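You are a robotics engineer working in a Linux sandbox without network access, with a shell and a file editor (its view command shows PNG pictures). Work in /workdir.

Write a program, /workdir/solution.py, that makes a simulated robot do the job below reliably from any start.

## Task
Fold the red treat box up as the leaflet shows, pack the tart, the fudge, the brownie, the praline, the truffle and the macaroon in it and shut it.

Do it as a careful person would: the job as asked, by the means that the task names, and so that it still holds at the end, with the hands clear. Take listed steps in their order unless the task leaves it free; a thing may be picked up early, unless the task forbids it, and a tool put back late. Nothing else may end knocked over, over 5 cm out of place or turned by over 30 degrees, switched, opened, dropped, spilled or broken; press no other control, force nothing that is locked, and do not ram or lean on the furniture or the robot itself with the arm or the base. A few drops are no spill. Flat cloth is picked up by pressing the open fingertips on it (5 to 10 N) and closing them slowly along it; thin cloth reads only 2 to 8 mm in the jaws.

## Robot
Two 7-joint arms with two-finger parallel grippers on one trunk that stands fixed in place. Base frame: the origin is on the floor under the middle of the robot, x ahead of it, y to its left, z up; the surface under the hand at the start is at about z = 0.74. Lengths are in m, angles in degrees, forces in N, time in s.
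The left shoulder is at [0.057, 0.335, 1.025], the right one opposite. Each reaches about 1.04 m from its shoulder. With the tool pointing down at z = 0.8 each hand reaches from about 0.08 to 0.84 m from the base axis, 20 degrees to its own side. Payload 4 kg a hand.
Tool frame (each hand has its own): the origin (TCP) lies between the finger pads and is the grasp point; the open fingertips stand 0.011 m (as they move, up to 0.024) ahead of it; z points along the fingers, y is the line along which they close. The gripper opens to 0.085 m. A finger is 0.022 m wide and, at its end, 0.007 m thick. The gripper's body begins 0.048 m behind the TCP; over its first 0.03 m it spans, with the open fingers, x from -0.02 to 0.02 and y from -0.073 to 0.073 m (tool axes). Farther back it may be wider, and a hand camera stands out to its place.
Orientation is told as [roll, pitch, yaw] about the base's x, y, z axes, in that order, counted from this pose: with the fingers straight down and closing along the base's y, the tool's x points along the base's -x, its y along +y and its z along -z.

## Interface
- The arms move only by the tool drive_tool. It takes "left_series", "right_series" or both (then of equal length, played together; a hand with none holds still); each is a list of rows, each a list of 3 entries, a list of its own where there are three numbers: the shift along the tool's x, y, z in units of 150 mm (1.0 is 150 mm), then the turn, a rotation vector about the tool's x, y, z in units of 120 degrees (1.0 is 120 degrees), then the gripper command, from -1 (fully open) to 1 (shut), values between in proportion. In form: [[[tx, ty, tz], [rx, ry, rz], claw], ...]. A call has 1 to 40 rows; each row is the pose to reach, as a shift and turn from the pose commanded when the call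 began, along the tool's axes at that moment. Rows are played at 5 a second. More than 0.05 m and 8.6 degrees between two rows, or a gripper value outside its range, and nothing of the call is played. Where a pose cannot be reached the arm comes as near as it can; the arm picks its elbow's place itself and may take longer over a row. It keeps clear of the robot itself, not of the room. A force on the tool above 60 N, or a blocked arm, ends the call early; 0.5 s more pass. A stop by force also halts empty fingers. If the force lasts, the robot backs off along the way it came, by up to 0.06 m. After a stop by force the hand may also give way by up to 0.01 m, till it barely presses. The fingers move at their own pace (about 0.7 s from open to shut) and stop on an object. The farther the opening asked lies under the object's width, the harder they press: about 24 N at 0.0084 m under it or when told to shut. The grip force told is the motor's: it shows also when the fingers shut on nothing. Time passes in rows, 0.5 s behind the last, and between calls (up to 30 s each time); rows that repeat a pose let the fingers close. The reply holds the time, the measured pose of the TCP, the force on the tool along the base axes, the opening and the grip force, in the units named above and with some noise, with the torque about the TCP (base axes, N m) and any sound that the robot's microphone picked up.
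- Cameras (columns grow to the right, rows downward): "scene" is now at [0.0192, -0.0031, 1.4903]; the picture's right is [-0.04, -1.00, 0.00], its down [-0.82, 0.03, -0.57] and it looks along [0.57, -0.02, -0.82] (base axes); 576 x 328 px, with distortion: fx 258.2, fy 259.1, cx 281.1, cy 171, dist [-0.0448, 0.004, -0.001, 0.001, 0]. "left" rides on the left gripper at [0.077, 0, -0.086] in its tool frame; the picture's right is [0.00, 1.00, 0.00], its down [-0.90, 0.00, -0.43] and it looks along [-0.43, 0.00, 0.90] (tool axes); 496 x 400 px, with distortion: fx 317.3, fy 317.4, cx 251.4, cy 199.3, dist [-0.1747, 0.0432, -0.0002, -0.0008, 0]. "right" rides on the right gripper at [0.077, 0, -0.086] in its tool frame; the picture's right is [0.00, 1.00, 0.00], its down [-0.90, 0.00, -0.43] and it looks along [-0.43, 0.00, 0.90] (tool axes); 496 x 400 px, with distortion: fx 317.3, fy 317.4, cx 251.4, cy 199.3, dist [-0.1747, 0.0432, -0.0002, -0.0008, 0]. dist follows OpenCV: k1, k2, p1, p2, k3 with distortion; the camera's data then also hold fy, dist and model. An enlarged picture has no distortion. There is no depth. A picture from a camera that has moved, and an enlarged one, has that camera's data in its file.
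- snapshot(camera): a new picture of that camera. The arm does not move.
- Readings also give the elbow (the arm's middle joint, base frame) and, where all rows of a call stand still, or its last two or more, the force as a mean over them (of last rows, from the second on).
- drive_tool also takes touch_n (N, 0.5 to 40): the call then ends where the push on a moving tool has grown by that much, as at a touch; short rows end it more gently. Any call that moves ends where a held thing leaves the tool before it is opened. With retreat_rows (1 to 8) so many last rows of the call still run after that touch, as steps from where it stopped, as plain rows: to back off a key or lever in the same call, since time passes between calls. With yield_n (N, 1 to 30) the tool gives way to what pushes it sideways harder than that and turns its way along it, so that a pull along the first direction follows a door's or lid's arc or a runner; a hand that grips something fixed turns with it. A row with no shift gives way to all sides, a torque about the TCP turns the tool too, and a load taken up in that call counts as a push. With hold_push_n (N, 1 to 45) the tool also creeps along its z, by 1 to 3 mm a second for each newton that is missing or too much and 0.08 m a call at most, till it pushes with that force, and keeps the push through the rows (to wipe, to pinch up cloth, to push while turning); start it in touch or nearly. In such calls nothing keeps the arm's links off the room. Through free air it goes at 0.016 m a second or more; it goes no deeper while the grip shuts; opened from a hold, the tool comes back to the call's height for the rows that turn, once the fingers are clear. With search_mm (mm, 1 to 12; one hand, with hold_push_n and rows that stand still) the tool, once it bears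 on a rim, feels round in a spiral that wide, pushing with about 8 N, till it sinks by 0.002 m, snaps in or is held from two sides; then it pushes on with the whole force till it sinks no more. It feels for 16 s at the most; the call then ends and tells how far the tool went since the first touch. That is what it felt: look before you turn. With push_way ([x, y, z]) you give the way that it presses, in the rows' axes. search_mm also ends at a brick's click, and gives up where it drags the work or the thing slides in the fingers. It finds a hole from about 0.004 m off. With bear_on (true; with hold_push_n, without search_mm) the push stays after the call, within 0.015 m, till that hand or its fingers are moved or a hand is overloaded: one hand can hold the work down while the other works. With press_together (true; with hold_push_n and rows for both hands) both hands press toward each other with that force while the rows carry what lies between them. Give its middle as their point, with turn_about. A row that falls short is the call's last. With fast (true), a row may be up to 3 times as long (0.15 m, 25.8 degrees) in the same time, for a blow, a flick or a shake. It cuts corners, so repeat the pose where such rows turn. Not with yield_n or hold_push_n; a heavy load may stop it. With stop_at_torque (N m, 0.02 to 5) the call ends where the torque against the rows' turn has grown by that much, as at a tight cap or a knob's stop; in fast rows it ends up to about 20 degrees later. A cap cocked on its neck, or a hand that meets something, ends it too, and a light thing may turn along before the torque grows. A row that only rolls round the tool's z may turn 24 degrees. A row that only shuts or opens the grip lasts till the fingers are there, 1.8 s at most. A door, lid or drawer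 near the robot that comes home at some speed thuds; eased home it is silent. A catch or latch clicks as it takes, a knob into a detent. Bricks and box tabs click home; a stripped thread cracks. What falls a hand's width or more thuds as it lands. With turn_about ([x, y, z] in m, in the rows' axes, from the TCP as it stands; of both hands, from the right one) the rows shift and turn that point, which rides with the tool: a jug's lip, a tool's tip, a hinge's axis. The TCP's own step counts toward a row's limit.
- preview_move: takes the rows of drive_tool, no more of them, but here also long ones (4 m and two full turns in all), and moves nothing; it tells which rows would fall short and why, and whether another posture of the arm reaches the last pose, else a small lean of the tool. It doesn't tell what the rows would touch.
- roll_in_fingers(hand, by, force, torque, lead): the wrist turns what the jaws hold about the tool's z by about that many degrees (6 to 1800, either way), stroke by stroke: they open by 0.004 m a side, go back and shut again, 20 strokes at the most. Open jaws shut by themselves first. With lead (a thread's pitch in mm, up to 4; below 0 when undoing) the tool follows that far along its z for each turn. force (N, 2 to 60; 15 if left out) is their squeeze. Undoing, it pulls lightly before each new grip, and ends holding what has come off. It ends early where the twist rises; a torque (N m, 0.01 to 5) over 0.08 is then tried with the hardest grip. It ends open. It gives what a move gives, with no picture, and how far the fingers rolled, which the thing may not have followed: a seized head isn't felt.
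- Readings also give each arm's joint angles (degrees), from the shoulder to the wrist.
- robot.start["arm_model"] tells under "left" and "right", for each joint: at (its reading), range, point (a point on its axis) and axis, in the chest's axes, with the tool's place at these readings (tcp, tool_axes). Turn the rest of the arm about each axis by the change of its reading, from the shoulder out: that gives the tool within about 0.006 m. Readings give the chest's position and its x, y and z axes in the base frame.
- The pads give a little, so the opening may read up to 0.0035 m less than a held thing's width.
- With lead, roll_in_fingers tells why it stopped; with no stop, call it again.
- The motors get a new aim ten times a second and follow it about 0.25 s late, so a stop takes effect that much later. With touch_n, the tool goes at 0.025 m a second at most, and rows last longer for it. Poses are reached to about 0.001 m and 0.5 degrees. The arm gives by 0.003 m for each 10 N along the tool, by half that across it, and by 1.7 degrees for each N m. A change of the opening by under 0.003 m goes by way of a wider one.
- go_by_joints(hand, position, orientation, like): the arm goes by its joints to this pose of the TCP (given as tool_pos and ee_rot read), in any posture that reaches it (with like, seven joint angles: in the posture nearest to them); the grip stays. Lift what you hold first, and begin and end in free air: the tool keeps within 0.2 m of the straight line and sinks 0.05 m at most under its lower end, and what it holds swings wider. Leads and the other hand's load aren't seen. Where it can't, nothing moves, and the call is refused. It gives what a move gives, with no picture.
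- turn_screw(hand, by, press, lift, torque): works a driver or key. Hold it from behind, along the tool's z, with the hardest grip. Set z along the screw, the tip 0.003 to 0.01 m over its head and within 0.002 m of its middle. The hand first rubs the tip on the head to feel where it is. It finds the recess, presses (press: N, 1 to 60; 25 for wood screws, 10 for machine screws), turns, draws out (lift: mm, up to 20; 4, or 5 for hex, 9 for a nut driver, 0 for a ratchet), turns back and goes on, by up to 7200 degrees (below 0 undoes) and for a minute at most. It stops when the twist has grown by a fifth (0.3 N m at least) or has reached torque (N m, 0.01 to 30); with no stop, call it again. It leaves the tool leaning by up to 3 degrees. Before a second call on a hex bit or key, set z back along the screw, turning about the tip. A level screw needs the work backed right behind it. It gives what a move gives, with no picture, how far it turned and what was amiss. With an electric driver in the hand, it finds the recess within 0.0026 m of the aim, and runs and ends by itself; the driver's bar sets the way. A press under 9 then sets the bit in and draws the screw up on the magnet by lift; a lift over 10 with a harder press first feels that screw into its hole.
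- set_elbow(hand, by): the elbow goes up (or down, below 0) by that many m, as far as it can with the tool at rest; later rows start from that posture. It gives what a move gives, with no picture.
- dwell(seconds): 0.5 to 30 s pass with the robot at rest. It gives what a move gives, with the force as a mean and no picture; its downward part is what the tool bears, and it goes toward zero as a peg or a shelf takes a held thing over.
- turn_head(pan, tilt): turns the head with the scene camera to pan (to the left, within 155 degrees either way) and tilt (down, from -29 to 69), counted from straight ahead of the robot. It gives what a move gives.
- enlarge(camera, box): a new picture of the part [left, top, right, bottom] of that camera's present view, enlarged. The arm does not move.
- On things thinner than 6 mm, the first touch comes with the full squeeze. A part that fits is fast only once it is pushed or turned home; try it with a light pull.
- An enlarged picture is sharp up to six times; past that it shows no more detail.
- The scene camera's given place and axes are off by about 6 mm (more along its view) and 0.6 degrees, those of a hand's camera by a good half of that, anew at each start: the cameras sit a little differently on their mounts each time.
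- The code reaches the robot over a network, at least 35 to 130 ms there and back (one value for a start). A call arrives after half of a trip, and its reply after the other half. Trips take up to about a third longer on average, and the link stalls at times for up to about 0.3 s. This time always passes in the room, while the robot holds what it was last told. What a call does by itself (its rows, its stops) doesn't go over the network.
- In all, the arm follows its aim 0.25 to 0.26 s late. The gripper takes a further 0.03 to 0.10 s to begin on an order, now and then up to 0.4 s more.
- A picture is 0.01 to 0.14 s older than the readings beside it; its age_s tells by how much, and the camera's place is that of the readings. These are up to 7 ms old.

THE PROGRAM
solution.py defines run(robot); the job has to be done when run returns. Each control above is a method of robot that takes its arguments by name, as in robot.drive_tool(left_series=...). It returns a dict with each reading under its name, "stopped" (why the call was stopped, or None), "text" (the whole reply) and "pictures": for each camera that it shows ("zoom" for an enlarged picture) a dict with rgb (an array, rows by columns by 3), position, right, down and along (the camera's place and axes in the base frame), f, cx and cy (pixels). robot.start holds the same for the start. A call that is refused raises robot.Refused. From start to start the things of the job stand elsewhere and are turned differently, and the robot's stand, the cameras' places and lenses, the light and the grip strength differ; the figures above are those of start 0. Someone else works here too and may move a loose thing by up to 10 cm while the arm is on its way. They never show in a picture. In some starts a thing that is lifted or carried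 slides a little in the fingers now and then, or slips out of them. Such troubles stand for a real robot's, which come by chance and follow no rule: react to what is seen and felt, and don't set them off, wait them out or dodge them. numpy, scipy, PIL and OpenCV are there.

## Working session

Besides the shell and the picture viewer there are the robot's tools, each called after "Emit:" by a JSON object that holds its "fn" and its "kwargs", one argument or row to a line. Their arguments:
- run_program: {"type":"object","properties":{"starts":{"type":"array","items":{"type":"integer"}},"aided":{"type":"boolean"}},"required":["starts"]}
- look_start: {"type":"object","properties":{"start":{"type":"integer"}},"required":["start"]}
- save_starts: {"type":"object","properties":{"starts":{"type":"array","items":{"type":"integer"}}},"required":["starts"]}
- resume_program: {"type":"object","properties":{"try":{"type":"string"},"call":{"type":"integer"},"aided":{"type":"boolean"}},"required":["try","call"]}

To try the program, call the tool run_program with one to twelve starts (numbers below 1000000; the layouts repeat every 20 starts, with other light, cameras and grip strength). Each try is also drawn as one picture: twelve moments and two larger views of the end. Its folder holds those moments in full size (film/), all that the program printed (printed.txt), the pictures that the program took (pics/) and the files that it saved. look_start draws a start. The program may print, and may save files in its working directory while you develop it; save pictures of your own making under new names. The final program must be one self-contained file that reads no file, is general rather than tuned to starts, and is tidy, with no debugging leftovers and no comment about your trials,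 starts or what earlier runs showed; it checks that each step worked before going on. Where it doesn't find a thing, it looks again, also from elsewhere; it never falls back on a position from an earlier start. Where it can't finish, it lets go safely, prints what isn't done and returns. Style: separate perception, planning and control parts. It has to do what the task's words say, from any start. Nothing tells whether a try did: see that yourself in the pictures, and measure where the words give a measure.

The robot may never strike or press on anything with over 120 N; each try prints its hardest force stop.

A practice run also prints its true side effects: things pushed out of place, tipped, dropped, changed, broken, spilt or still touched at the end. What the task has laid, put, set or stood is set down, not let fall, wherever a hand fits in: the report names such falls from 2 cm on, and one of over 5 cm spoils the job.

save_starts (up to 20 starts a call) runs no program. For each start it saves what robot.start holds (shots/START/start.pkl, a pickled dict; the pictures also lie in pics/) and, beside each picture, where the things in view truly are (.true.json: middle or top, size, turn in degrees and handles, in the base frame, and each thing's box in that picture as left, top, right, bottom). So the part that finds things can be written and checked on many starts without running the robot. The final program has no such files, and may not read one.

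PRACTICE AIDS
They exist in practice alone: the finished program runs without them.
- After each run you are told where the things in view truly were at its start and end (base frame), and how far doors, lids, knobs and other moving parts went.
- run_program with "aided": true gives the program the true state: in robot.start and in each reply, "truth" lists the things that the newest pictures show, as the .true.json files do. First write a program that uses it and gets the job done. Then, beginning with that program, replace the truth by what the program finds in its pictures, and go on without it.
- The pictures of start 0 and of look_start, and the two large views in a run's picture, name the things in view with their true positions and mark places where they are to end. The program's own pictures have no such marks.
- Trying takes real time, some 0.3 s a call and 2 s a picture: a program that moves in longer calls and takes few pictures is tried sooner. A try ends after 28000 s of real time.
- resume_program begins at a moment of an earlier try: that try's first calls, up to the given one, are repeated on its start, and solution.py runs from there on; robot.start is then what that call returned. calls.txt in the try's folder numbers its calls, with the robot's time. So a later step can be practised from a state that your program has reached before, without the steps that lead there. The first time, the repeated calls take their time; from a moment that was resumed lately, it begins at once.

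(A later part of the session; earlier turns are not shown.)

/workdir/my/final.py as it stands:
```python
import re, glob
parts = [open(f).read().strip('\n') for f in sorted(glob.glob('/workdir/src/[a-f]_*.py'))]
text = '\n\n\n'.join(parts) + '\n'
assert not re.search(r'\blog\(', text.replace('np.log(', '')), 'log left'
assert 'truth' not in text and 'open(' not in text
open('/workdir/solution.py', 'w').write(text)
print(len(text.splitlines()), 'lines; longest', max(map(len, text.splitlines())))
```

```bash
cd /workdir; cat src/e_control.py; grep -h "press_tabs_home" runs/082_*/log.txt | cut -c1-200 | head -50
```

```text
# ======================================================================================
# Control
# ======================================================================================

EASY_POSTURE = [0, 25, 0, 90, 0, 65, 0]


class Hands:
    """Drives the arms along lists of poses and keeps their latest readings."""

    def __init__(self, robot):
        self.robot, self.reply = robot, robot.start
        self.aim, self.clicks = {}, 0
        for hand in SHOULDER:
            width = self.width(hand)
            self.aim[hand] = self.measured(hand, 0.0 if width < 0.012 else min(width, MAX_OPENING))

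    def width(self, hand):
        return self.reply[hand + "_gripper_width"]

    def force(self, hand):
        return np.array(self.reply[hand + "_force"])

    def holds(self, hand):
        return self.reply[hand + "_grip_force"] > 0.6 and self.width(hand) > 0.0015

    def measured(self, hand, opening):
        axes = Rotation.from_euler("xyz", self.reply[hand + "_ee_rot"], degrees=True).as_matrix() @ TOOL_DOWN
        return Pose(np.array(self.reply[hand + "_tool_pos"]) + axes[:, 2] * tip_reach(opening), axes, opening)

    def balls(self):
        """Balls (middle and radius) that together cover both arms."""
        balls = []
        for hand, pose in self.aim.items():
            half, elbow = self.width(hand) / 2, np.array(self.reply[hand + "_elbow"])
            finger = [(0.008, half + 0.006, 0.015), (0.024, half + 0.007, 0.016), (0.04, half + 0.01, 0.019),
                      (0.06, half + 0.017, 0.023), (0.085, half / 2 + 0.032, 0.031)]
            balls += [(*pose.behind(up, y=side * out), radius) for up, out, radius in finger for side in (-1, 1)]
            balls.append((*pose.behind(0.128, x=0.072), 0.036))
            for a, b in ((pose.behind(0.135), pose.wrist), (pose.wrist, elbow), (elbow, SHOULDER[hand])):
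                balls += [(*middle, 0.064) for middle in np.linspace(a, b, 7)]
        return balls

    def _steps(self, hand, way, step):
        a, steps = self.aim[hand], []
        for b in way:
            spin = Rotation.from_matrix(a.axes.T @ b.axes).as_rotvec()
            length = max(norm(b.tip - a.tip), norm(b.tcp - a.tcp))
            only_rolls = length < 1e-5 and norm(spin[:2]) < 1e-5
            count = max(1, int(np.ceil(max(length / step, np.degrees(norm(spin)) / (22 if only_rolls else 8.3)))))
            for t in np.arange(1, count + 1) / count:
                steps.append(Pose(a.tip + (b.tip - a.tip) * t, a.axes @ Rotation.from_rotvec(spin * t).as_matrix(),
                                  a.opening + (b.opening - a.opening) * t))
            a = b
        return steps

    def _rows(self, hand, poses):
        a = self.aim[hand]
        return [[(a.axes.T @ (p.tcp - a.tcp) / 0.15).tolist(),
                 (np.degrees(Rotation.from_matrix(a.axes.T @ p.axes).as_rotvec()) / 120).tolist(),
                 float(np.clip(1 - 2 * p.opening / MAX_OPENING, -1, 1))] for p in poses]

    def move(self, step=0.045, push=None, slack=0.015, **options):
        """Take the hands named left= and right= through their poses; tell whether the move was cut short.

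        Poses count from where a hand is measured to be, so a load that it bears is carried along.
        push is a force to keep up on the way, slack how far a hand may end from its last pose.
        """
        ways = {hand: self._steps(hand, options.pop(hand), step) for hand in SHOULDER if hand in options}
        count = max(map(len, ways.values()))
        ways = {hand: way + way[-1:] * (count - len(way)) for hand, way in ways.items()}
        if push is not None:
            options.update(hold_push_n=round(norm(push), 2), push_way=(unit(push) @ self.aim[next(iter(ways))].axes).tolist())
        for first in range(0, count, 40):
            part = {hand: way[first:first + 40] for hand, way in ways.items()}
            rows = {hand + "_series": self._rows(hand, way) for hand, way in part.items()}
            try:
                self.reply = self.robot.drive_tool(**rows, **options)
            except self.robot.Refused as refusal:
                raise Failure("a move was refused: %s" % refusal)
            stopped = self.reply["stopped"]
            self._update({hand: way[-1] for hand, way in part.items()}, stopped)
            if stopped and "touch_n" not in options and "held thing left" not in stopped:
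                raise (Blocked if "blocked" in stopped else Failure)(stopped)
            if stopped:
                return True
            for hand, way in part.items():
                if push is None and norm(self.aim[hand].tip - way[-1].tip) > slack:
                    raise Failure("the %s hand did not get where it was sent" % hand)
        return False

    def _update(self, sent, stopped):
        self.clicks += sum(line.count("click") for line in self.reply["text"].splitlines() if line.startswith("heard"))
        for hand in SHOULDER:
            last = sent.get(hand, self.aim[hand])
            now = self.measured(hand, last.opening)
            astray = norm(now.axes - last.axes) > 0.04 and norm(self.force(hand)) < 2.5
            self.aim[hand] = now if astray or (stopped and hand in sent) else Pose(now.tip, last.axes, last.opening)

    def call(self, control, **arguments):
        """Use one of the robot's controls that leave the tools where they are."""
        with suppress(self.robot.Refused):
            self.reply = getattr(self.robot, control)(**arguments)
            self._update({}, None)

    def swing(self, hand, pose):
        """Go to a pose in free air, into the posture with the elbow up."""
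        orientation = Rotation.from_matrix(pose.axes @ TOOL_DOWN).as_euler("xyz", degrees=True)
        if self.reply[hand + "_joint angles"][1] < 0:  # the shoulder has to turn half round, and a low elbow would sweep wide
            self.call("set_elbow", hand=hand, by=0.2)
        try:
            self.reply = self.robot.go_by_joints(hand=hand, position=pose.tcp.tolist(),
                                                 orientation=orientation.tolist(), like=EASY_POSTURE)
            self._update({hand: pose.opened(self.aim[hand].opening)}, self.reply["stopped"])
        except self.robot.Refused:
            halfway = turn(UP, -90 if hand == "left" else 90) @ pose.axes
            self.move(**{hand: [Pose(pose.tip, halfway), pose]})
            self.call("set_elbow", hand=hand, by=0.2)
        if self.reply["stopped"]:
            raise Blocked(self.reply["stopped"])

    def elbow_juts(self, hand, pose):
        """Whether an elbow that is swung outward as now would stand out at the robot's side with the hand at a pose."""
        shoulder = SHOULDER[hand]
        outward = unit(np.cross(UP, self.aim[hand].wrist - shoulder)) * np.sign(shoulder[1])
        swung = (self.reply[hand + "_elbow"] - shoulder) @ outward
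        return swung > 0.05 and pose.wrist[1] / shoulder[1] > 0.3

    def settle(self, hand, pose, tolerance=0.001, tries=2, limit=25.0):
        """Bring a hand that gives way to a light load exactly to a pose."""
        for _ in range(tries):
            if norm(self.aim[hand].tip - pose.tip) > tolerance and norm(self.force(hand)) < limit:
                self.move(**{hand: [pose] * 2}, slack=0.03)

    def touch(self, hand, shift, force=2.0):
        """Move until the tool meets something; tell whether it did."""
        return self.move(**{hand: [self.aim[hand].moved(shift)]}, touch_n=force)

    def press(self, forces, tolerance=2.5, tries=4):
        """Bear on the work with these forces (by hand), making use of the arms' give."""
        for _ in range(tries):
            ways = {}
            for hand, force in forces.items():
                miss = force + self.force(hand)
                if norm(miss) > tolerance:
                    shift = (miss - self.inward(hand) * miss[2] * SPRAWL) * GIVE
                    ways[hand] = [self.aim[hand].moved(shift * share) for share in (0.35, 0.7, 1.0, 1.0)]
            if not ways:
                return
            self.move(**ways, slack=0.05)

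    def ease_off(self, *hands):
        self.press({hand: np.zeros(3) for hand in hands}, tolerance=4.0)

    def inward(self, hand):
        """The level way from a hand to its shoulder."""
        return unit((SHOULDER[hand] - self.aim[hand].tip) * vec(1, 1, 0))
  press_tabs_home #135 t216 L(2,95,20)F(3,4,-0)w9.4g5 R(-3,-54,3)F(-0,-5,31) | fbe=82 ffe=90 fw=90 iw=100 nbe=81 nfe=90 wt=81 box(-1,1,-0) heard: click, click
  press_tabs_home #138 t209 L(1,93,26)F(-1,5,-8)w10.7g10 R(1,-53,5)F(1,-3,32) | bw=3 fbe=83 ffe=90 fw=90 iw=121 nbe=86 nfe=90 wt=56 box(-2,1,0)
  press_tabs_home #139 t211 L(1,94,13)F(1,2,27)w9.5g6 R(0,-53,2)F(2,-3,31) | fbe=83 ffe=90 fw=90 iw=119 nbe=86 nfe=90 wt=61 box(-2,1,0)
  press_tabs_home #140 t213 L(0,94,10)F(2,1,39)w9.5g8 R(0,-53,2)F(2,-3,31) | fbe=83 ffe=90 fw=90 iw=99 nbe=86 nfe=90 wt=81 box(-2,1,0) heard: click, click
  press_tabs_home #146 t227 L(-2,95,12)F(5,8,0)w9.7g6 R(-4,-54,3)F(0,-4,32) | fbe=84 ffe=90 fw=90 iw=98 nbe=82 nfe=90 wt=82 box(-0,2,-0) heard: click, click
  press_tabs_home #137 t209 L(3,96,21)F(1,2,-0)w9.6g5 R(1,-52,2)F(-0,-1,32) | fbe=83 ffe=90 fw=90 iw=101 nbe=81 nfe=90 wt=80 box(-0,2,0)
  press_tabs_home #138 t211 L(1,96,10)F(-2,-2,28)w9.6g6 R(1,-52,2)F(-1,-0,33) | fbe=83 ffe=90 fw=90 iw=95 nbe=81 nfe=90 wt=85 box(-0,2,0) heard: click, click
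  press_tabs_home #129 t206 L(1,94,17)F(3,7,-1)w9.6g7 R(-1,-53,3)F(-0,-6,33) | bw=1 fbe=83 ffe=90 fw=90 iw=100 nbe=84 nfe=90 wt=81 box(-2,0,0) heard: click, click
  press_tabs_home #128 t198 L(-1,93,18)F(1,3,-6)w9.7g6 R(-0,-55,3)F(-0,-5,31) | fbe=84 ffe=90 fw=90 iw=120 nbe=86 nfe=90 wt=59 box(-1,0,0)
  press_tabs_home #129 t200 L(-2,93,11)F(3,1,30)w9.7g6 R(-0,-55,3)F(1,-3,31) | fbe=84 ffe=90 fw=90 iw=114 nbe=86 nfe=90 wt=65 box(-1,0,0)
  press_tabs_home #130 t202 L(-2,93,9)F(1,1,40)w9.7g6 R(-0,-55,3)F(0,-4,31) | fbe=84 ffe=90 fw=90 iw=100 nbe=86 nfe=90 wt=80 box(-1,0,0) heard: click, click
  press_tabs_home #134 t204 L(2,94,16)F(1,5,-6)w9.6g8 R(-1,-56,3)F(-0,-4,34) | fbe=84 ffe=90 fw=90 iw=100 nbe=82 nfe=90 wt=81 box(-2,-0,-0) heard: click, click
  press_tabs_home #129 t203 L(2,93,25)F(-1,6,-8)w10.4g8 R(2,-54,5)F(-1,-5,34) | bw=3 fbe=84 ffe=90 fw=90 iw=120 nbe=82 nfe=90 wt=58 box(1,1,-1)
  press_tabs_home #130 t205 L(1,94,11)F(2,2,29)w9.6g7 R(2,-54,3)F(1,-4,30) | fbe=84 ffe=90 fw=90 iw=114 nbe=82 nfe=90 wt=66 box(1,2,-1)
  press_tabs_home #131 t207 L(1,94,10)F(4,-2,41)w9.6g8 R(2,-54,3)F(0,-4,31) | fbe=84 ffe=90 fw=90 iw=100 nbe=82 nfe=90 wt=80 box(1,2,-1) heard: click, click
  press_tabs_home #120 t184 L(3,93,17)F(0,4,4)w12.7g20 R(-0,-54,3)F(-1,-2,3) | fbe=84 ffe=90 fw=90 iw=125 nbe=85 nfe=90 wt=48 box(-1,1,0) stops so far: 1, the hardest at 60 N stopped in row 2 (right h
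FAIL try Failure('stopped in row 2 (right hand): the force on the tool passed its limit at 60 N (the readings are from after the  press_tabs_home:1604 <- fold_front:1640 J 45,56,-6,68,7,58,-54 -33,49,
  press_tabs_home #151 t232 L(2,91,24)F(-2,-1,-10)w9.4g13 R(1,-56,4)F(-1,-1,33) | bw=2 fbe=83 ffe=90 fw=90 iw=120 nbe=84 nfe=90 wt=59 box(-2,-1,-0) stops so far: 1, the hardest at 60 N
  press_tabs_home #152 t234 L(2,92,12)F(1,-4,26)w9.4g13 R(1,-55,2)F(1,0,32) | fbe=83 ffe=90 fw=90 iw=119 nbe=84 nfe=90 wt=61 box(-2,-1,-0) stops so far: 1, the hardest at 60 N
  press_tabs_home #153 t236 L(1,92,9)F(1,-5,38)w9.4g13 R(1,-55,2)F(1,2,32) | fbe=83 ffe=90 fw=90 iw=100 nbe=84 nfe=90 wt=80 box(-2,-1,-0) heard: click, click stops so far: 1, the hardest at 60 N
  press_tabs_home #144 t225 L(3,94,19)F(-0,4,-0)w9.4g5 R(-1,-55,2)F(0,-5,32) | fbe=83 ffe=90 fw=90 iw=98 nbe=83 nfe=90 wt=82 box(-2,1,1) heard: click, click
```

```bash
cd /workdir; python3 my/final.py; python3 my/chk.py /workdir/solution.py; python3 -c "import ast;ast.parse(open('solution.py').read())"; cp solution.py my/solution_083.py; grep -n -i "start\b\|trial\|debug\|TODO\|run [0-9]" solution.py | head -30
```

```text
1966 lines; longest 140
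no attr Piece point
no attr Piece origin
no attr Piece yaw
no attr Piece local
no attr Righting hand
no attr Righting last_pitch
no attr Righting hand
no attr Righting span
no attr Righting last_pitch
no attr Righting pitch
no attr Righting last_pitch
no attr Righting table
no attr Righting table
no attr Righting treat
no attr Righting pitch
no attr Righting grasp
no attr Righting table
no attr Righting grasp
442:    start, values = box, np.zeros(3 + len(folds) + 6 * len(cameras))
451:        frame = Frame(start.frame.origin + vec(v[0], v[1], 0), start.frame.yaw + v[2])
452:        return Box(frame, {**start.angles, **{name: start.angles[name] + d for name, d in zip(folds, v[3:])}})
455:        trial = model(v)
456:        misses = np.concatenate([edges.misses(trial) for edges in found]) / softness
474:    trials = [box.folded({family[0]: angle}) for angle in np.arange(low, high + 0.1, step)]
475:    return max(trials, key=lambda trial: np.sum(agreement(views, trial, family, play=2.5) - 0.35))
973:def passing_height(frame, start, end):
975:    x, y, _ = frame.local(np.linspace(start, end, 20)).T
1053:    def carrying(self, frame, start, opening):
1055:        x, y, _ = frame.local(start.origin)
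1057:        corners = [start.origin, *round_lid, self.slot.origin]
1061:        turns = np.linspace((start.yaw, self.pitch), (self.slot.yaw, self.last_pitch), len(spots))
1114:        self.robot, self.reply = robot, robot.start
1464:        start = hands.aim[hand].moved(UP * max(0.0, hands.force(hand)[2]) * GIVE / 2)
1465:        arc = [start.moved(radius * (inward * (1 - cosd(a)) + UP * sind(a))) for a in np.linspace(0, top, 7)]
1467:        start = hands.aim[hand]
1468:        off = -inward * ((spot - self.frame.local(start.tip)) @ out + 0.002)
1469:        self.move(hand, *[start.moved(off * share - UP * 0.006 * share) for share in (0.35, 0.7, 1.0, 1.0)], slack=0.03)
1473:        way, start = flap.creasing(self.frame, angle), self.hands.aim["right"]
1474:        self.move("right", *([way[0].at_height(start.tip[2])] if norm(start.tip - way[0].tip) > 0.02 else []), *way, slack=0.02)
1792:    def carry(self, transfer, start):
1795:        way = transfer.carrying(self.frame, start, hands.aim[hand].opening)
1804:        hand, start, taken = transfer.hand, transfer.grasp, []
1806:            if not self.carry(transfer, start):
1815:            start, (_, transfer.slot) = transfer.slot, transfer.find_slot(self.frame, [*self.packed().values(), *taken])
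```

Emit:
{"fn": "run_program", "kwargs": {
  "starts": [140,141,142,143,144,145,146,147,148,149,150,151]
}}

```text
start 140: the program ran to its end; ended at 644 s after 390 calls; force stops 0; side effects: none; picture: runs/083_start140/film.png
truly, at the start (base frame, m): red treat box middle [0.538, -0.167, 0.741], turned 148.0 degrees; tart middle [0.471, 0.069, 0.749], turned 100.0 degrees; red treat box inside top [0.537, -0.168, 0.743], turned 148.0 degrees; fudge middle [0.694, 0.139, 0.749], turned 10.0 degrees; brownie middle [0.454, 0.295, 0.749], turned 28.0 degrees; praline middle [0.533, 0.162, 0.748], turned 84.0 degrees; truffle middle [0.615, 0.271, 0.753], turned 146.0 degrees; macaroon middle [0.462, 0.179, 0.752], turned 62.0 degrees; red treat box right side middle [0.436, -0.105, 0.741], turned to 0.0 degrees (shut 90.0, open 0.0); red treat box right back ear middle [0.373, -0.209, 0.741], turned to 0.0 degrees (shut 90.0, open 0.0); red treat box right front ear middle [0.501, 0.0, 0.741], turned to -0.0 degrees (shut 90.0, open 0.0); red treat box back wall middle [0.473, -0.273, 0.741], turned to -0.0 degrees (shut 90.0, open 0.0); red treat box front wall middle [0.603, -0.061, 0.741], turned to -0.0 degrees (shut 90.0, open 0.0); red treat box wall top middle [0.619, -0.035, 0.741], turned to -0.0 degrees (shut 90.0, open 0.0); red treat box inner wall middle [0.635, -0.009, 0.741], turned to -0.0 degrees (shut 90.0, open 0.0); red treat box left side middle [0.64, -0.229, 0.741], turned to -0.0 degrees (shut 90.0, open 0.0)
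truly, at the end (base frame, m): red treat box middle [0.527, -0.096, 0.741], turned 179.0 degrees; tart middle [0.477, -0.073, 0.752], turned 99.0 degrees; red treat box inside top [0.527, -0.098, 0.743], turned 179.0 degrees; fudge middle [0.469, -0.132, 0.752], turned -1.0 degrees; brownie middle [0.531, -0.074, 0.752], turned -1.0 degrees; praline middle [0.582, -0.075, 0.751], turned 83.0 degrees; truffle middle [0.581, -0.137, 0.756], turned -176.0 degrees; macaroon middle [0.526, -0.15, 0.755], turned 61.0 degrees; red treat box wall top middle [0.529, -0.003, 0.797], turned to 77.6 degrees (shut 90.0, open 0.0); red treat box right front ear middle [0.466, -0.002, 0.769], turned to 89.6 degrees (shut 90.0, open 0.0); red treat box front wall middle [0.529, 0.0, 0.769], turned to 89.6 degrees (shut 90.0, open 0.0); red treat box lid flap middle [0.528, -0.011, 0.777], turned to 88.4 degrees (shut 90.0, open 0.0); red treat box inner wall middle [0.529, -0.007, 0.771], turned to 101.5 degrees (shut 90.0, open 0.0); red treat box left front ear middle [0.591, -0.004, 0.769], turned to 89.6 degrees (shut 90.0, open 0.0)
truly, parts that move: red treat box right side turns from 90 (shut) to 0 (open) degrees: 0 at the start, 0 to 158.4 on the way, 89.5 at the end; red treat box right back ear turns from 90 (shut) to 0 (open) degrees: 0 at the start, -68.9 to 158.2 on the way, 89.5 at the end; red treat box right front ear turns from 90 (shut) to 0 (open) degrees: -0 at the start, -69 to 157.3 on the way, 89.6 at the end; red treat box back wall turns from 90 (shut) to 0 (open) degrees: -0 at the start, -0.1 to 90.5 on the way, 87.6 at the end; red treat box front wall turns from 90 (shut) to 0 (open) degrees: -0 at the start, -0.1 to 90.6 on the way, 89.6 at the end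; red treat box wall top turns from 90 (shut) to 0 (open) degrees: -0 at the start, -0.6 to 80.2 on the way, 77.6 at the end; red treat box inner wall turns from 90 (shut) to 0 (open) degrees: -0 at the start, -0 to 129.5 on the way, 101.5 at the end; red treat box left side turns from 90 (shut) to 0 (open) degrees: -0 at the start, -0 to 158.9 on the way, 89.5 at the end
The box is folded, packed and shut.

start 141: the program ran to its end; ended at 665 s after 413 calls; force stops 0; side effects: none; picture: runs/083_start141/film.png
truly, at the start (base frame, m): red treat box middle [0.593, -0.314, 0.741], turned 134.0 degrees; tart middle [0.579, -0.024, 0.749], turned -151.0 degrees; red treat box inside top [0.592, -0.316, 0.743], turned 134.0 degrees; fudge middle [0.484, -0.03, 0.749], turned -93.0 degrees; brownie middle [0.601, 0.083, 0.749], turned -140.0 degrees; praline middle [0.525, 0.28, 0.748], turned 69.0 degrees; truffle middle [0.72, 0.012, 0.753], turned 141.0 degrees; macaroon middle [0.687, 0.158, 0.752], turned -67.0 degrees; red treat box right side middle [0.51, -0.229, 0.741], turned to 0.0 degrees (shut 90.0, open 0.0); red treat box back wall middle [0.504, -0.401, 0.741], turned to -0.0 degrees (shut 90.0, open 0.0); red treat box right back ear middle [0.422, -0.314, 0.741], turned to 0.0 degrees (shut 90.0, open 0.0); red treat box front wall middle [0.683, -0.228, 0.741], turned to -0.0 degrees (shut 90.0, open 0.0); red treat box right front ear middle [0.599, -0.144, 0.741], turned to 0.0 degrees (shut 90.0, open 0.0); red treat box left side middle [0.676, -0.4, 0.741], turned to -0.0 degrees (shut 90.0, open 0.0); red treat box wall top middle [0.705, -0.207, 0.741], turned to -0.0 degrees (shut 90.0, open 0.0); red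 treat box left back ear middle [0.588, -0.485, 0.741], turned to 0.0 degrees (shut 90.0, open 0.0)
truly, at the end (base frame, m): red treat box middle [0.573, -0.194, 0.741], turned -179.0 degrees; tart middle [0.52, -0.173, 0.752], turned -150.0 degrees; red treat box inside top [0.573, -0.195, 0.743], turned -179.0 degrees; fudge middle [0.523, -0.232, 0.752], turned -178.0 degrees; brownie middle [0.574, -0.169, 0.752], turned -179.0 degrees; praline middle [0.626, -0.169, 0.751], turned 69.0 degrees; truffle middle [0.629, -0.23, 0.756], turned 142.0 degrees; macaroon middle [0.574, -0.229, 0.755], turned -65.0 degrees; red treat box right back ear middle [0.513, -0.289, 0.769], turned to 89.5 degrees (shut 90.0, open 0.0); red treat box back wall middle [0.575, -0.291, 0.769], turned to 87.6 degrees (shut 90.0, open 0.0)
truly, parts that move: red treat box right side turns from 90 (shut) to 0 (open) degrees: 0 at the start, 0 to 158.4 on the way, 89.5 at the end; red treat box back wall turns from 90 (shut) to 0 (open) degrees: -0 at the start, -0.1 to 90.5 on the way, 87.6 at the end; red treat box right back ear turns from 90 (shut) to 0 (open) degrees: 0 at the start, -68.5 to 163.1 on the way, 89.5 at the end; red treat box front wall turns from 90 (shut) to 0 (open) degrees: -0 at the start, -0 to 90.5 on the way, 89.6 at the end; red treat box right front ear turns from 90 (shut) to 0 (open) degrees: 0 at the start, -68.5 to 161.9 on the way, 89.6 at the end; red treat box left side turns from 90 (shut) to 0 (open) degrees: -0 at the start, -0 to 158.7 on the way, 89.5 at the end; red treat box wall top turns from 90 (shut) to 0 (open) degrees: -0 at the start, -0.5 to 96.9 on the way, 80.9 at the end; red treat box left back ear turns from 90 (shut) to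 0 (open) degrees: 0 at the start, -71 to 160.7 on the way, 89.5 at the end
The box is folded, packed and shut.

start 142: the program ran to its end; ended at 582 s after 356 calls; force stops 0; side effects: none; picture: runs/083_start142/film.png
truly, at the start (base frame, m): red treat box middle [0.437, -0.171, 0.741], turned 160.0 degrees; tart middle [0.612, 0.185, 0.749], turned -154.0 degrees; red treat box inside top [0.437, -0.173, 0.743], turned 160.0 degrees; fudge middle [0.543, 0.307, 0.749], turned 85.0 degrees; brownie middle [0.453, 0.15, 0.749], turned -12.0 degrees; praline middle [0.466, 0.233, 0.748], turned 57.0 degrees; truffle middle [0.519, 0.098, 0.753], turned -57.0 degrees; macaroon middle [0.653, 0.094, 0.752], turned 38.0 degrees; red treat box left side middle [0.55, -0.212, 0.741], turned to 0.0 degrees (shut 90.0, open 0.0); red treat box left front ear middle [0.591, -0.096, 0.741], turned to -0.0 degrees (shut 90.0, open 0.0); red treat box left back ear middle [0.508, -0.327, 0.741], turned to 0.0 degrees (shut 90.0, open 0.0); red treat box front wall middle [0.48, -0.054, 0.741], turned to -0.0 degrees (shut 90.0, open 0.0); red treat box back wall middle [0.395, -0.288, 0.741], turned to -0.0 degrees (shut 90.0, open 0.0); box leaflet middle [0.778, -0.207, 0.873], turned -75.0 degrees; red treat box wall top middle [0.49, -0.025, 0.741], turned to -0.0 degrees (shut 90.0, open 0.0); red treat box inner wall middle [0.5, 0.003, 0.741], turned to -0.0 degrees (shut 90.0, open 0.0)
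truly, at the end (base frame, m): red treat box middle [0.436, -0.141, 0.741], turned 180.0 degrees; tart middle [0.383, -0.119, 0.752], turned -155.0 degrees; red treat box inside top [0.436, -0.142, 0.743], turned 180.0 degrees; fudge middle [0.382, -0.182, 0.752], turned 0.0 degrees; brownie middle [0.437, -0.116, 0.752], turned 0.0 degrees; praline middle [0.491, -0.119, 0.751], turned 56.0 degrees; truffle middle [0.487, -0.178, 0.756], turned -57.0 degrees; macaroon middle [0.435, -0.177, 0.755], turned 37.0 degrees; red treat box right back ear middle [0.373, -0.234, 0.769], turned to 89.5 degrees (shut 90.0, open 0.0); red treat box wall top middle [0.436, -0.047, 0.797], turned to 82.8 degrees (shut 90.0, open 0.0); red treat box back wall middle [0.435, -0.238, 0.769], turned to 87.6 degrees (shut 90.0, open 0.0); red treat box front wall middle [0.436, -0.044, 0.769], turned to 89.5 degrees (shut 90.0, open 0.0); red treat box right front ear middle [0.374, -0.047, 0.769], turned to 89.6 degrees (shut 90.0, open 0.0); red treat box inner wall middle [0.436, -0.051, 0.77], turned to 96.4 degrees (shut 90.0, open 0.0); red treat box lid flap middle [0.436, -0.056, 0.776], turned to 88.2 degrees (shut 90.0, open 0.0); red treat box left back ear middle [0.498, -0.235, 0.769], turned to 89.5 degrees (shut 90.0, open 0.0)
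truly, parts that move: red treat box left side turns from 90 (shut) to 0 (open) degrees: 0 at the start, 0 to 159.4 on the way, 89.6 at the end; red treat box left front ear turns from 90 (shut) to 0 (open) degrees: -0 at the start, -72.2 to 163.4 on the way, 89.6 at the end; red treat box left back ear turns from 90 (shut) to 0 (open) degrees: 0 at the start, -72.2 to 159 on the way, 89.5 at the end; red treat box front wall turns from 90 (shut) to 0 (open) degrees: -0 at the start, -0 to 90.5 on the way, 89.5 at the end; red treat box back wall turns from 90 (shut) to 0 (open) degrees: -0 at the start, -0.1 to 90.5 on the way, 87.6 at the end; red treat box wall top turns from 90 (shut) to 0 (open) degrees: -0 at the start, -0.3 to 97 on the way, 82.8 at the end; red treat box inner wall turns from 90 (shut) to 0 (open) degrees: -0 at the start, -0 to 109.2 on the way, 96.4 at the end; red treat box lid flap turns from 90 (shut) to 0 (open) degrees: 0 at the start, 0 to 142.6 on the way, 88.2 at the end
The box is folded, packed and shut.

start 143: the program ran to its end; ended at 619 s after 362 calls; force stops 1, the hardest at 60 N; side effects: none; picture: runs/083_start143/film.png
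truly, at the start (base frame, m): red treat box middle [0.548, -0.241, 0.741], turned 155.0 degrees; tart middle [0.509, 0.318, 0.749], turned 100.0 degrees; red treat box inside top [0.548, -0.243, 0.743], turned 155.0 degrees; fudge middle [0.434, 0.185, 0.749], turned -109.0 degrees; brownie middle [0.426, 0.322, 0.749], turned 40.0 degrees; praline middle [0.623, 0.183, 0.748], turned 153.0 degrees; truffle middle [0.466, 0.045, 0.753], turned 161.0 degrees; macaroon middle [0.57, 0.085, 0.752], turned -174.0 degrees; red treat box right front ear middle [0.491, -0.08, 0.741], turned to -0.0 degrees (shut 90.0, open 0.0); red treat box right side middle [0.44, -0.191, 0.741], turned to 0.0 degrees (shut 90.0, open 0.0); red treat box front wall middle [0.6, -0.128, 0.741], turned to -0.0 degrees (shut 90.0, open 0.0); red treat box wall top middle [0.613, -0.1, 0.741], turned to -0.0 degrees (shut 90.0, open 0.0); red treat box inner wall middle [0.626, -0.072, 0.741], turned to -0.0 degrees (shut 90.0, open 0.0); red treat box right back ear middle [0.389, -0.303, 0.741], turned to 0.0 degrees (shut 90.0, open 0.0); red treat box back wall middle [0.497, -0.354, 0.741], turned to -0.0 degrees (shut 90.0, open 0.0); red treat box left front ear middle [0.708, -0.179, 0.741], turned to -0.0 degrees (shut 90.0, open 0.0)
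truly, at the end (base frame, m): red treat box middle [0.534, -0.118, 0.741], turned 178.0 degrees; tart middle [0.484, -0.097, 0.752], turned 100.0 degrees; red treat box inside top [0.534, -0.12, 0.743], turned 178.0 degrees; fudge middle [0.482, -0.157, 0.752], turned 178.0 degrees; brownie middle [0.537, -0.093, 0.752], turned -2.0 degrees; praline middle [0.589, -0.099, 0.751], turned 152.0 degrees; truffle middle [0.588, -0.162, 0.756], turned 159.0 degrees; macaroon middle [0.531, -0.153, 0.755], turned -177.0 degrees; red treat box right front ear middle [0.475, -0.022, 0.769], turned to 89.6 degrees (shut 90.0, open 0.0); red treat box wall top middle [0.537, -0.024, 0.797], turned to 78.7 degrees (shut 90.0, open 0.0); red treat box front wall middle [0.537, -0.021, 0.769], turned to 89.6 degrees (shut 90.0, open 0.0); red treat box lid flap middle [0.537, -0.033, 0.777], turned to 88.3 degrees (shut 90.0, open 0.0); red treat box inner wall middle [0.537, -0.028, 0.771], turned to 100.4 degrees (shut 90.0, open 0.0); red treat box right back ear middle [0.468, -0.209, 0.769], turned to 89.5 degrees (shut 90.0, open 0.0)
truly, parts that move: red treat box right front ear turns from 90 (shut) to 0 (open) degrees: -0 at the start, -70.1 to 161.9 on the way, 89.6 at the end; red treat box right side turns from 90 (shut) to 0 (open) degrees: 0 at the start, 0 to 158.7 on the way, 89.7 at the end; red treat box front wall turns from 90 (shut) to 0 (open) degrees: -0 at the start, -0.1 to 90.6 on the way, 89.6 at the end; red treat box wall top turns from 90 (shut) to 0 (open) degrees: -0 at the start, -0.2 to 80.9 on the way, 78.7 at the end; red treat box inner wall turns from 90 (shut) to 0 (open) degrees: -0 at the start, -0 to 134.1 on the way, 100.4 at the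 end; red treat box right back ear turns from 90 (shut) to 0 (open) degrees: 0 at the start, -70.1 to 163 on the way, 89.5 at the end; red treat box back wall turns from 90 (shut) to 0 (open) degrees: -0 at the start, -0.1 to 90.5 on the way, 87.6 at the end; red treat box left front ear turns from 90 (shut) to 0 (open) degrees: -0 at the start, -72.1 to 162.5 on the way, 89.6 at the end
The box is folded, packed and shut.

start 144: the program ran to its end; ended at 602 s after 358 calls; force stops 0; side effects: none; picture: runs/083_start144/film.png
truly, at the start (base frame, m): red treat box middle [0.539, -0.223, 0.741], turned 157.0 degrees; tart middle [0.503, 0.116, 0.749], turned 174.0 degrees; red treat box inside top [0.538, -0.225, 0.743], turned 157.0 degrees; fudge middle [0.469, 0.205, 0.749], turned -11.0 degrees; brownie middle [0.612, 0.124, 0.749], turned 81.0 degrees; praline middle [0.691, 0.165, 0.748], turned 125.0 degrees; truffle middle [0.542, 0.362, 0.753], turned -44.0 degrees; macaroon middle [0.714, 0.051, 0.752], turned -96.0 degrees; red treat box right side middle [0.429, -0.176, 0.741], turned to 0.0 degrees (shut 90.0, open 0.0); red treat box back wall middle [0.489, -0.337, 0.741], turned to -0.0 degrees (shut 90.0, open 0.0); red treat box front wall middle [0.588, -0.109, 0.741], turned to -0.0 degrees (shut 90.0, open 0.0); red treat box right back ear middle [0.381, -0.289, 0.741], turned to 0.0 degrees (shut 90.0, open 0.0); red treat box right front ear middle [0.478, -0.064, 0.741], turned to -0.0 degrees (shut 90.0, open 0.0); red treat box left side middle [0.648, -0.271, 0.741], turned to -0.0 degrees (shut 90.0, open 0.0); red treat box wall top middle [0.6, -0.081, 0.741], turned to -0.0 degrees (shut 90.0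, open 0.0); red treat box inner wall middle [0.612, -0.053, 0.741], turned to -0.0 degrees (shut 90.0, open 0.0)
truly, at the end (base frame, m): red treat box middle [0.545, -0.06, 0.741], turned 176.0 degrees; tart middle [0.497, -0.032, 0.752], turned 171.0 degrees; red treat box inside top [0.545, -0.062, 0.743], turned 176.0 degrees; fudge middle [0.49, -0.092, 0.752], turned -4.0 degrees; brownie middle [0.548, -0.034, 0.752], turned 86.0 degrees; praline middle [0.599, -0.042, 0.751], turned 122.0 degrees; truffle middle [0.595, -0.099, 0.756], turned -47.0 degrees; macaroon middle [0.542, -0.094, 0.755], turned -89.0 degrees; red treat box wall top middle [0.551, 0.033, 0.797], turned to 79.4 degrees (shut 90.0, open 0.0); red treat box front wall middle [0.551, 0.037, 0.769], turned to 89.6 degrees (shut 90.0, open 0.0); red treat box lid flap middle [0.55, 0.025, 0.778], turned to 88.6 degrees (shut 90.0, open 0.0); red treat box inner wall middle [0.55, 0.03, 0.771], turned to 99.8 degrees (shut 90.0, open 0.0); red treat box left front ear middle [0.613, 0.029, 0.769], turned to 89.6 degrees (shut 90.0, open 0.0); red treat box right lid wing middle [0.458, -0.057, 0.777], turned to 89.9 degrees (shut 90.0, open 0.0); red treat box right side middle [0.453, -0.054, 0.769], turned to 89.5 degrees (shut 90.0, open 0.0)
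truly, parts that move: red treat box right side turns from 90 (shut) to 0 (open) degrees: 0 at the start, 0 to 158.7 on the way, 89.5 at the end; red treat box back wall turns from 90 (shut) to 0 (open) degrees: -0 at the start, -0.1 to 90.5 on the way, 87.6 at the end; red treat box front wall turns from 90 (shut) to 0 (open) degrees: -0 at the start, -0.1 to 90.6 on the way, 89.6 at the end; red treat box right back ear turns from 90 (shut) to 0 (open) degrees: 0 at the start, -69.7 to 160.4 on the way, 89.5 at the end; red treat box right front ear turns from 90 (shut) to 0 (open) degrees: -0 at the start, -69.7 to 162 on the way, 89.7 at the end; red treat box left side turns from 90 (shut) to 0 (open) degrees: -0 at the start, -0 to 159.1 on the way, 89.5 at the end; red treat box wall top turns from 90 (shut) to 0 (open) degrees: -0 at the start, -0.2 to 80.4 on the way, 79.4 at the end; red treat box inner wall turns from 90 (shut) to 0 (open) degrees: -0 at the start, -0 to 126.9 on the way, 99.8 at the end
The box is folded, packed and shut.

start 145: the program ran to its end; ended at 585 s after 359 calls; force stops 0; side effects: none; picture: runs/083_start145/film.png
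truly, at the start (base frame, m): red treat box middle [0.502, -0.241, 0.741], turned 177.0 degrees; tart middle [0.335, 0.106, 0.749], turned 91.0 degrees; red treat box inside top [0.502, -0.243, 0.743], turned 177.0 degrees; fudge middle [0.632, 0.06, 0.749], turned -9.0 degrees; brownie middle [0.449, 0.076, 0.749], turned -116.0 degrees; praline middle [0.47, 0.18, 0.748], turned -170.0 degrees; truffle middle [0.37, 0.173, 0.753], turned -111.0 degrees; macaroon middle [0.557, 0.216, 0.752], turned -36.0 degrees; red treat box front wall middle [0.507, -0.117, 0.741], turned to -0.0 degrees (shut 90.0, open 0.0); red treat box wall top middle [0.509, -0.086, 0.741], turned to -0.0 degrees (shut 90.0, open 0.0); red treat box left side middle [0.621, -0.246, 0.741], turned to 0.0 degrees (shut 90.0, open 0.0); red treat box right side middle [0.383, -0.236, 0.741], turned to 0.0 degrees (shut 90.0, open 0.0); red treat box left front ear middle [0.626, -0.124, 0.741], turned to -0.0 degrees (shut 90.0, open 0.0); red treat box inner wall middle [0.51, -0.055, 0.741], turned to -0.0 degrees (shut 90.0, open 0.0); red treat box right front ear middle [0.388, -0.113, 0.741], turned to -0.0 degrees (shut 90.0, open 0.0); red treat box back wall middle [0.496, -0.365, 0.741], turned to -0.0 degrees (shut 90.0, open 0.0)
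truly, at the end (base frame, m): red treat box middle [0.487, -0.088, 0.741], turned 180.0 degrees; tart middle [0.436, -0.062, 0.752], turned 91.0 degrees; red treat box inside top [0.487, -0.09, 0.743], turned 180.0 degrees; fudge middle [0.435, -0.122, 0.752], turned 0.0 degrees; brownie middle [0.489, -0.06, 0.752], turned -90.0 degrees; praline middle [0.544, -0.063, 0.751], turned -170.0 degrees; truffle middle [0.539, -0.123, 0.756], turned -111.0 degrees; macaroon middle [0.485, -0.119, 0.755], turned -36.0 degrees; red treat box wall top middle [0.488, 0.005, 0.797], turned to 78.8 degrees (shut 90.0, open 0.0); red treat box front wall middle [0.488, 0.009, 0.769], turned to 89.6 degrees (shut 90.0, open 0.0); red treat box lid flap middle [0.488, -0.003, 0.778], turned to 88.5 degrees (shut 90.0, open 0.0); red treat box inner wall middle [0.488, 0.002, 0.771], turned to 100.3 degrees (shut 90.0, open 0.0); red treat box left front ear middle [0.55, 0.005, 0.769], turned to 89.6 degrees (shut 90.0, open 0.0)
truly, parts that move: red treat box front wall turns from 90 (shut) to 0 (open) degrees: -0 at the start, -0 to 90.6 on the way, 89.6 at the end; red treat box wall top turns from 90 (shut) to 0 (open) degrees: -0 at the start, -0.2 to 80.7 on the way, 78.8 at the end; red treat box left side turns from 90 (shut) to 0 (open) degrees: 0 at the start, 0 to 159.4 on the way, 89.5 at the end; red treat box right side turns from 90 (shut) to 0 (open) degrees: 0 at the start, 0 to 157.4 on the way, 89.5 at the end; red treat box left front ear turns from 90 (shut) to 0 (open) degrees: -0 at the start, -72.1 to 160.8 on the way, 89.6 at the end; red treat box inner wall turns from 90 (shut) to 0 (open) degrees: -0 at the start, -0 to 131.9 on the way, 100.3 at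 the end; red treat box right front ear turns from 90 (shut) to 0 (open) degrees: -0 at the start, -65.1 to 165.4 on the way, 89.9 at the end; red treat box back wall turns from 90 (shut) to 0 (open) degrees: -0 at the start, -0.1 to 90.5 on the way, 87.6 at the end
The box is folded, packed and shut.

start 146: the program ran to its end; ended at 578 s after 354 calls; force stops 0; side effects: none; picture: runs/083_start146/film.png
truly, at the start (base frame, m): red treat box middle [0.477, -0.211, 0.741], turned -169.0 degrees; tart middle [0.417, 0.244, 0.749], turned 156.0 degrees; red treat box inside top [0.478, -0.213, 0.743], turned -169.0 degrees; fudge middle [0.506, 0.313, 0.749], turned -129.0 degrees; brownie middle [0.352, 0.078, 0.749], turned 163.0 degrees; praline middle [0.417, 0.157, 0.748], turned -168.0 degrees; truffle middle [0.613, 0.078, 0.753], turned -160.0 degrees; macaroon middle [0.522, 0.115, 0.752], turned 99.0 degrees; red treat box left side middle [0.594, -0.189, 0.741], turned to 0.0 degrees (shut 90.0, open 0.0); red treat box left front ear middle [0.571, -0.069, 0.741], turned to -0.0 degrees (shut 90.0, open 0.0); red treat box front wall middle [0.454, -0.089, 0.741], turned to -0.0 degrees (shut 90.0, open 0.0); red treat box wall top middle [0.448, -0.059, 0.741], turned to -0.0 degrees (shut 90.0, open 0.0); red treat box inner wall middle [0.443, -0.029, 0.741], turned to -0.0 degrees (shut 90.0, open 0.0); red treat box right side middle [0.36, -0.233, 0.741], turned to 0.0 degrees (shut 90.0, open 0.0); red treat box right front ear middle [0.338, -0.113, 0.741], turned to -0.0 degrees (shut 90.0, open 0.0); red treat box left back ear middle [0.617, -0.309, 0.741], turned to 0.0 degrees (shut 90.0, open 0.0)
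truly, at the end (base frame, m): red treat box middle [0.458, -0.116, 0.741], turned 180.0 degrees; tart middle [0.407, -0.094, 0.752], turned 154.0 degrees; red treat box inside top [0.458, -0.118, 0.743], turned 180.0 degrees; fudge middle [0.412, -0.152, 0.752], turned 180.0 degrees; brownie middle [0.459, -0.092, 0.752], turned 180.0 degrees; praline middle [0.513, -0.095, 0.751], turned -168.0 degrees; truffle middle [0.514, -0.154, 0.756], turned -160.0 degrees; macaroon middle [0.484, -0.175, 0.755], turned 101.0 degrees; red treat box wall top middle [0.458, -0.023, 0.797], turned to 80.4 degrees (shut 90.0, open 0.0); red treat box right front ear middle [0.396, -0.023, 0.769], turned to 89.6 degrees (shut 90.0, open 0.0); red treat box front wall middle [0.458, -0.02, 0.769], turned to 89.6 degrees (shut 90.0, open 0.0); red treat box lid flap middle [0.458, -0.031, 0.777], turned to 88.3 degrees (shut 90.0, open 0.0); red treat box inner wall middle [0.458, -0.027, 0.771], turned to 98.7 degrees (shut 90.0, open 0.0); red treat box left front ear middle [0.521, -0.023, 0.769], turned to 89.6 degrees (shut 90.0, open 0.0); red treat box right back ear middle [0.395, -0.21, 0.769], turned to 89.5 degrees (shut 90.0, open 0.0); red treat box back wall middle [0.458, -0.214, 0.769], turned to 87.6 degrees (shut 90.0, open 0.0)
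truly, parts that move: red treat box left side turns from 90 (shut) to 0 (open) degrees: 0 at the start, 0 to 159 on the way, 89.5 at the end; red treat box left front ear turns from 90 (shut) to 0 (open) degrees: -0 at the start, -70.9 to 162.8 on the way, 89.6 at the end; red treat box front wall turns from 90 (shut) to 0 (open) degrees: -0 at the start, -0 to 90.5 on the way, 89.6 at the end; red treat box wall top turns from 90 (shut) to 0 (open) degrees: -0 at the start, -0.3 to 97.1 on the way, 80.4 at the end; red treat box inner wall turns from 90 (shut) to 0 (open) degrees: -0 at the start, -0 to 110.1 on the way, 98.7 at the end; red treat box right side turns from 90 (shut) to 0 (open) degrees: 0 at the start, 0 to 158 on the way, 89.5 at the end; red treat box right front ear turns from 90 (shut) to 0 (open) degrees: -0 at the start, -67.4 to 160 on the way, 89.6 at the end; red treat box left back ear turns from 90 (shut) to 0 (open) degrees: 0 at the start, -70.8 to 162.7 on the way, 89.5 at the end
The box is folded, packed and shut.

start 147: the program ran to its end; ended at 565 s after 336 calls; force stops 0; side effects: none; picture: runs/083_start147/film.png
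truly, at the start (base frame, m): red treat box middle [0.392, -0.073, 0.741], turned 172.0 degrees; tart middle [0.493, 0.206, 0.749], turned 84.0 degrees; red treat box inside top [0.392, -0.075, 0.743], turned 172.0 degrees; fudge middle [0.359, 0.362, 0.749], turned -80.0 degrees; brownie middle [0.243, 0.082, 0.749], turned 68.0 degrees; praline middle [0.385, 0.229, 0.748], turned 122.0 degrees; truffle middle [0.584, 0.225, 0.753], turned 52.0 degrees; macaroon middle [0.283, 0.174, 0.752], turned -164.0 degrees; red treat box front wall middle [0.409, 0.05, 0.741], turned to -0.0 degrees (shut 90.0, open 0.0); red treat box right side middle [0.274, -0.057, 0.741], turned to 0.0 degrees (shut 90.0, open 0.0); red treat box wall top middle [0.413, 0.081, 0.741], turned to -0.0 degrees (shut 90.0, open 0.0); red treat box right front ear middle [0.29, 0.064, 0.741], turned to -0.0 degrees (shut 90.0, open 0.0); red treat box inner wall middle [0.417, 0.111, 0.741], turned to -0.0 degrees (shut 90.0, open 0.0); red treat box left side middle [0.51, -0.089, 0.741], turned to 0.0 degrees (shut 90.0, open 0.0); red treat box left front ear middle [0.526, 0.033, 0.741], turned to -0.0 degrees (shut 90.0, open 0.0); red treat box back wall middle [0.376, -0.196, 0.741], turned to -0.0 degrees (shut 90.0, open 0.0)
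truly, at the end (base frame, m): red treat box middle [0.395, -0.148, 0.741], turned -180.0 degrees; tart middle [0.342, -0.124, 0.752], turned 84.0 degrees; red treat box inside top [0.395, -0.15, 0.743], turned -180.0 degrees; fudge middle [0.346, -0.184, 0.752], turned 0.0 degrees; brownie middle [0.401, -0.122, 0.752], turned 91.0 degrees; praline middle [0.449, -0.125, 0.751], turned 123.0 degrees; truffle middle [0.449, -0.184, 0.756], turned 52.0 degrees; macaroon middle [0.395, -0.185, 0.755], turned -163.0 degrees; red treat box back wall middle [0.396, -0.246, 0.769], turned to 87.6 degrees (shut 90.0, open 0.0); red treat box right back ear middle [0.334, -0.242, 0.769], turned to 89.5 degrees (shut 90.0, open 0.0); red treat box wall top middle [0.394, -0.055, 0.797], turned to 81.6 degrees (shut 90.0, open 0.0); red treat box left back ear middle [0.458, -0.241, 0.769], turned to 89.5 degrees (shut 90.0, open 0.0); red treat box front wall middle [0.394, -0.052, 0.769], turned to 89.5 degrees (shut 90.0, open 0.0); red treat box lid flap middle [0.394, -0.063, 0.777], turned to 88.3 degrees (shut 90.0, open 0.0); red treat box inner wall middle [0.394, -0.059, 0.77], turned to 97.6 degrees (shut 90.0, open 0.0); red treat box left front ear middle [0.457, -0.054, 0.769], turned to 89.6 degrees (shut 90.0, open 0.0)
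truly, parts that move: red treat box front wall turns from 90 (shut) to 0 (open) degrees: -0 at the start, -0 to 90.5 on the way, 89.5 at the end; red treat box right side turns from 90 (shut) to 0 (open) degrees: 0 at the start, 0 to 158.5 on the way, 89.8 at the end; red treat box wall top turns from 90 (shut) to 0 (open) degrees: -0 at the start, -0.4 to 97.2 on the way, 81.6 at the end; red treat box right front ear turns from 90 (shut) to 0 (open) degrees: -0 at the start, -69.2 to 161.5 on the way, 89.6 at the end; red treat box inner wall turns from 90 (shut) to 0 (open) degrees: -0 at the start, -0 to 108.7 on the way, 97.6 at the end; red treat box left side turns from 90 (shut) to 0 (open) degrees: 0 at the start, 0 to 158.3 on the way, 89.5 at the end; red treat box left front ear turns from 90 (shut) to 0 (open) degrees: -0 at the start, -68.9 to 161.3 on the way, 89.6 at the end; red treat box back wall turns from 90 (shut) to 0 (open) degrees: -0 at the start, -0.1 to 90.5 on the way, 87.6 at the end
The box is folded, packed and shut.

start 148: the program ran to its end; ended at 603 s after 362 calls; force stops 0; side effects: none; picture: runs/083_start148/film.png
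truly, at the start (base frame, m): red treat box middle [0.524, -0.184, 0.741], turned -174.0 degrees; tart middle [0.533, 0.26, 0.749], turned -105.0 degrees; red treat box inside top [0.525, -0.186, 0.743], turned -174.0 degrees; fudge middle [0.635, 0.168, 0.749], turned -112.0 degrees; brownie middle [0.495, 0.184, 0.749], turned -86.0 degrees; praline middle [0.745, 0.172, 0.748], turned -171.0 degrees; truffle middle [0.654, 0.067, 0.753], turned -13.0 degrees; macaroon middle [0.711, 0.276, 0.752], turned 21.0 degrees; red treat box front wall middle [0.511, -0.06, 0.741], turned to -0.0 degrees (shut 90.0, open 0.0); red treat box right side middle [0.406, -0.197, 0.741], turned to 0.0 degrees (shut 90.0, open 0.0); red treat box left side middle [0.643, -0.171, 0.741], turned to 0.0 degrees (shut 90.0, open 0.0); red treat box wall top middle [0.508, -0.03, 0.741], turned to -0.0 degrees (shut 90.0, open 0.0); red treat box back wall middle [0.538, -0.308, 0.741], turned to -0.0 degrees (shut 90.0, open 0.0); red treat box right front ear middle [0.393, -0.075, 0.741], turned to -0.0 degrees (shut 90.0, open 0.0); red treat box left front ear middle [0.629, -0.049, 0.741], turned to -0.0 degrees (shut 90.0, open 0.0); red treat box inner wall middle [0.504, 0.0, 0.741], turned to -0.0 degrees (shut 90.0, open 0.0)
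truly, at the end (base frame, m): red treat box middle [0.514, -0.076, 0.741], turned -179.0 degrees; tart middle [0.463, -0.054, 0.752], turned -94.0 degrees; red treat box inside top [0.514, -0.078, 0.743], turned -179.0 degrees; fudge middle [0.569, 0.052, 0.749], turned -146.0 degrees; brownie middle [0.495, 0.184, 0.749], turned -86.0 degrees; praline middle [0.745, 0.172, 0.748], turned -171.0 degrees; truffle middle [0.654, 0.067, 0.753], turned -13.0 degrees; macaroon middle [0.711, 0.276, 0.752], turned 21.0 degrees; red treat box wall top middle [0.512, 0.017, 0.797], turned to 82.7 degrees (shut 90.0, open 0.0); red treat box front wall middle [0.511, 0.021, 0.769], turned to 89.5 degrees (shut 90.0, open 0.0); red treat box inner wall middle [0.512, 0.014, 0.77], turned to 96.5 degrees (shut 90.0, open 0.0); red treat box left side middle [0.606, -0.074, 0.769], turned to 89.6 degrees (shut 90.0, open 0.0); red treat box right side middle [0.422, -0.078, 0.769], turned to 89.8 degrees (shut 90.0, open 0.0); red treat box left back ear middle [0.579, -0.17, 0.769], turned to 85.3 degrees (shut 90.0, open 0.0); red treat box right back ear middle [0.454, -0.173, 0.769], turned to 85.5 degrees (shut 90.0, open 0.0); red treat box back wall middle [0.517, -0.195, 0.757], turned to 35.1 degrees (shut 90.0, open 0.0)
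truly, parts that move: red treat box front wall turns from 90 (shut) to 0 (open) degrees: -0 at the start, -0.1 to 90.5 on the way, 89.5 at the end; red treat box right side turns from 90 (shut) to 0 (open) degrees: 0 at the start, 0 to 159.1 on the way, 89.8 at the end; red treat box left side turns from 90 (shut) to 0 (open) degrees: 0 at the start, 0 to 158.4 on the way, 89.6 at the end; red treat box wall top turns from 90 (shut) to 0 (open) degrees: -0 at the start, -0.2 to 97 on the way, 82.7 at the end; red treat box back wall turns from 90 (shut) to 0 (open) degrees: -0 at the start, -0.1 to 90.3 on the way, 35.1 at the end; red treat box right front ear turns from 90 (shut) to 0 (open) degrees: -0 at the start, -71.2 to 160.6 on the way, 89.6 at the end; red treat box left front ear turns from 90 (shut) to 0 (open) degrees: -0 at the start, -70.4 to 162.9 on the way, 89.6 at the end; red treat box inner wall turns from 90 (shut) to 0 (open) degrees: -0 at the start, -0 to 109 on the way, 96.5 at the end
Stopped: the right hand did not get where it was sent. Not done: pack the treats; shut the lid.

start 149: the program ran to its end; ended at 667 s after 385 calls; force stops 0; side effects: none; picture: runs/083_start149/film.png
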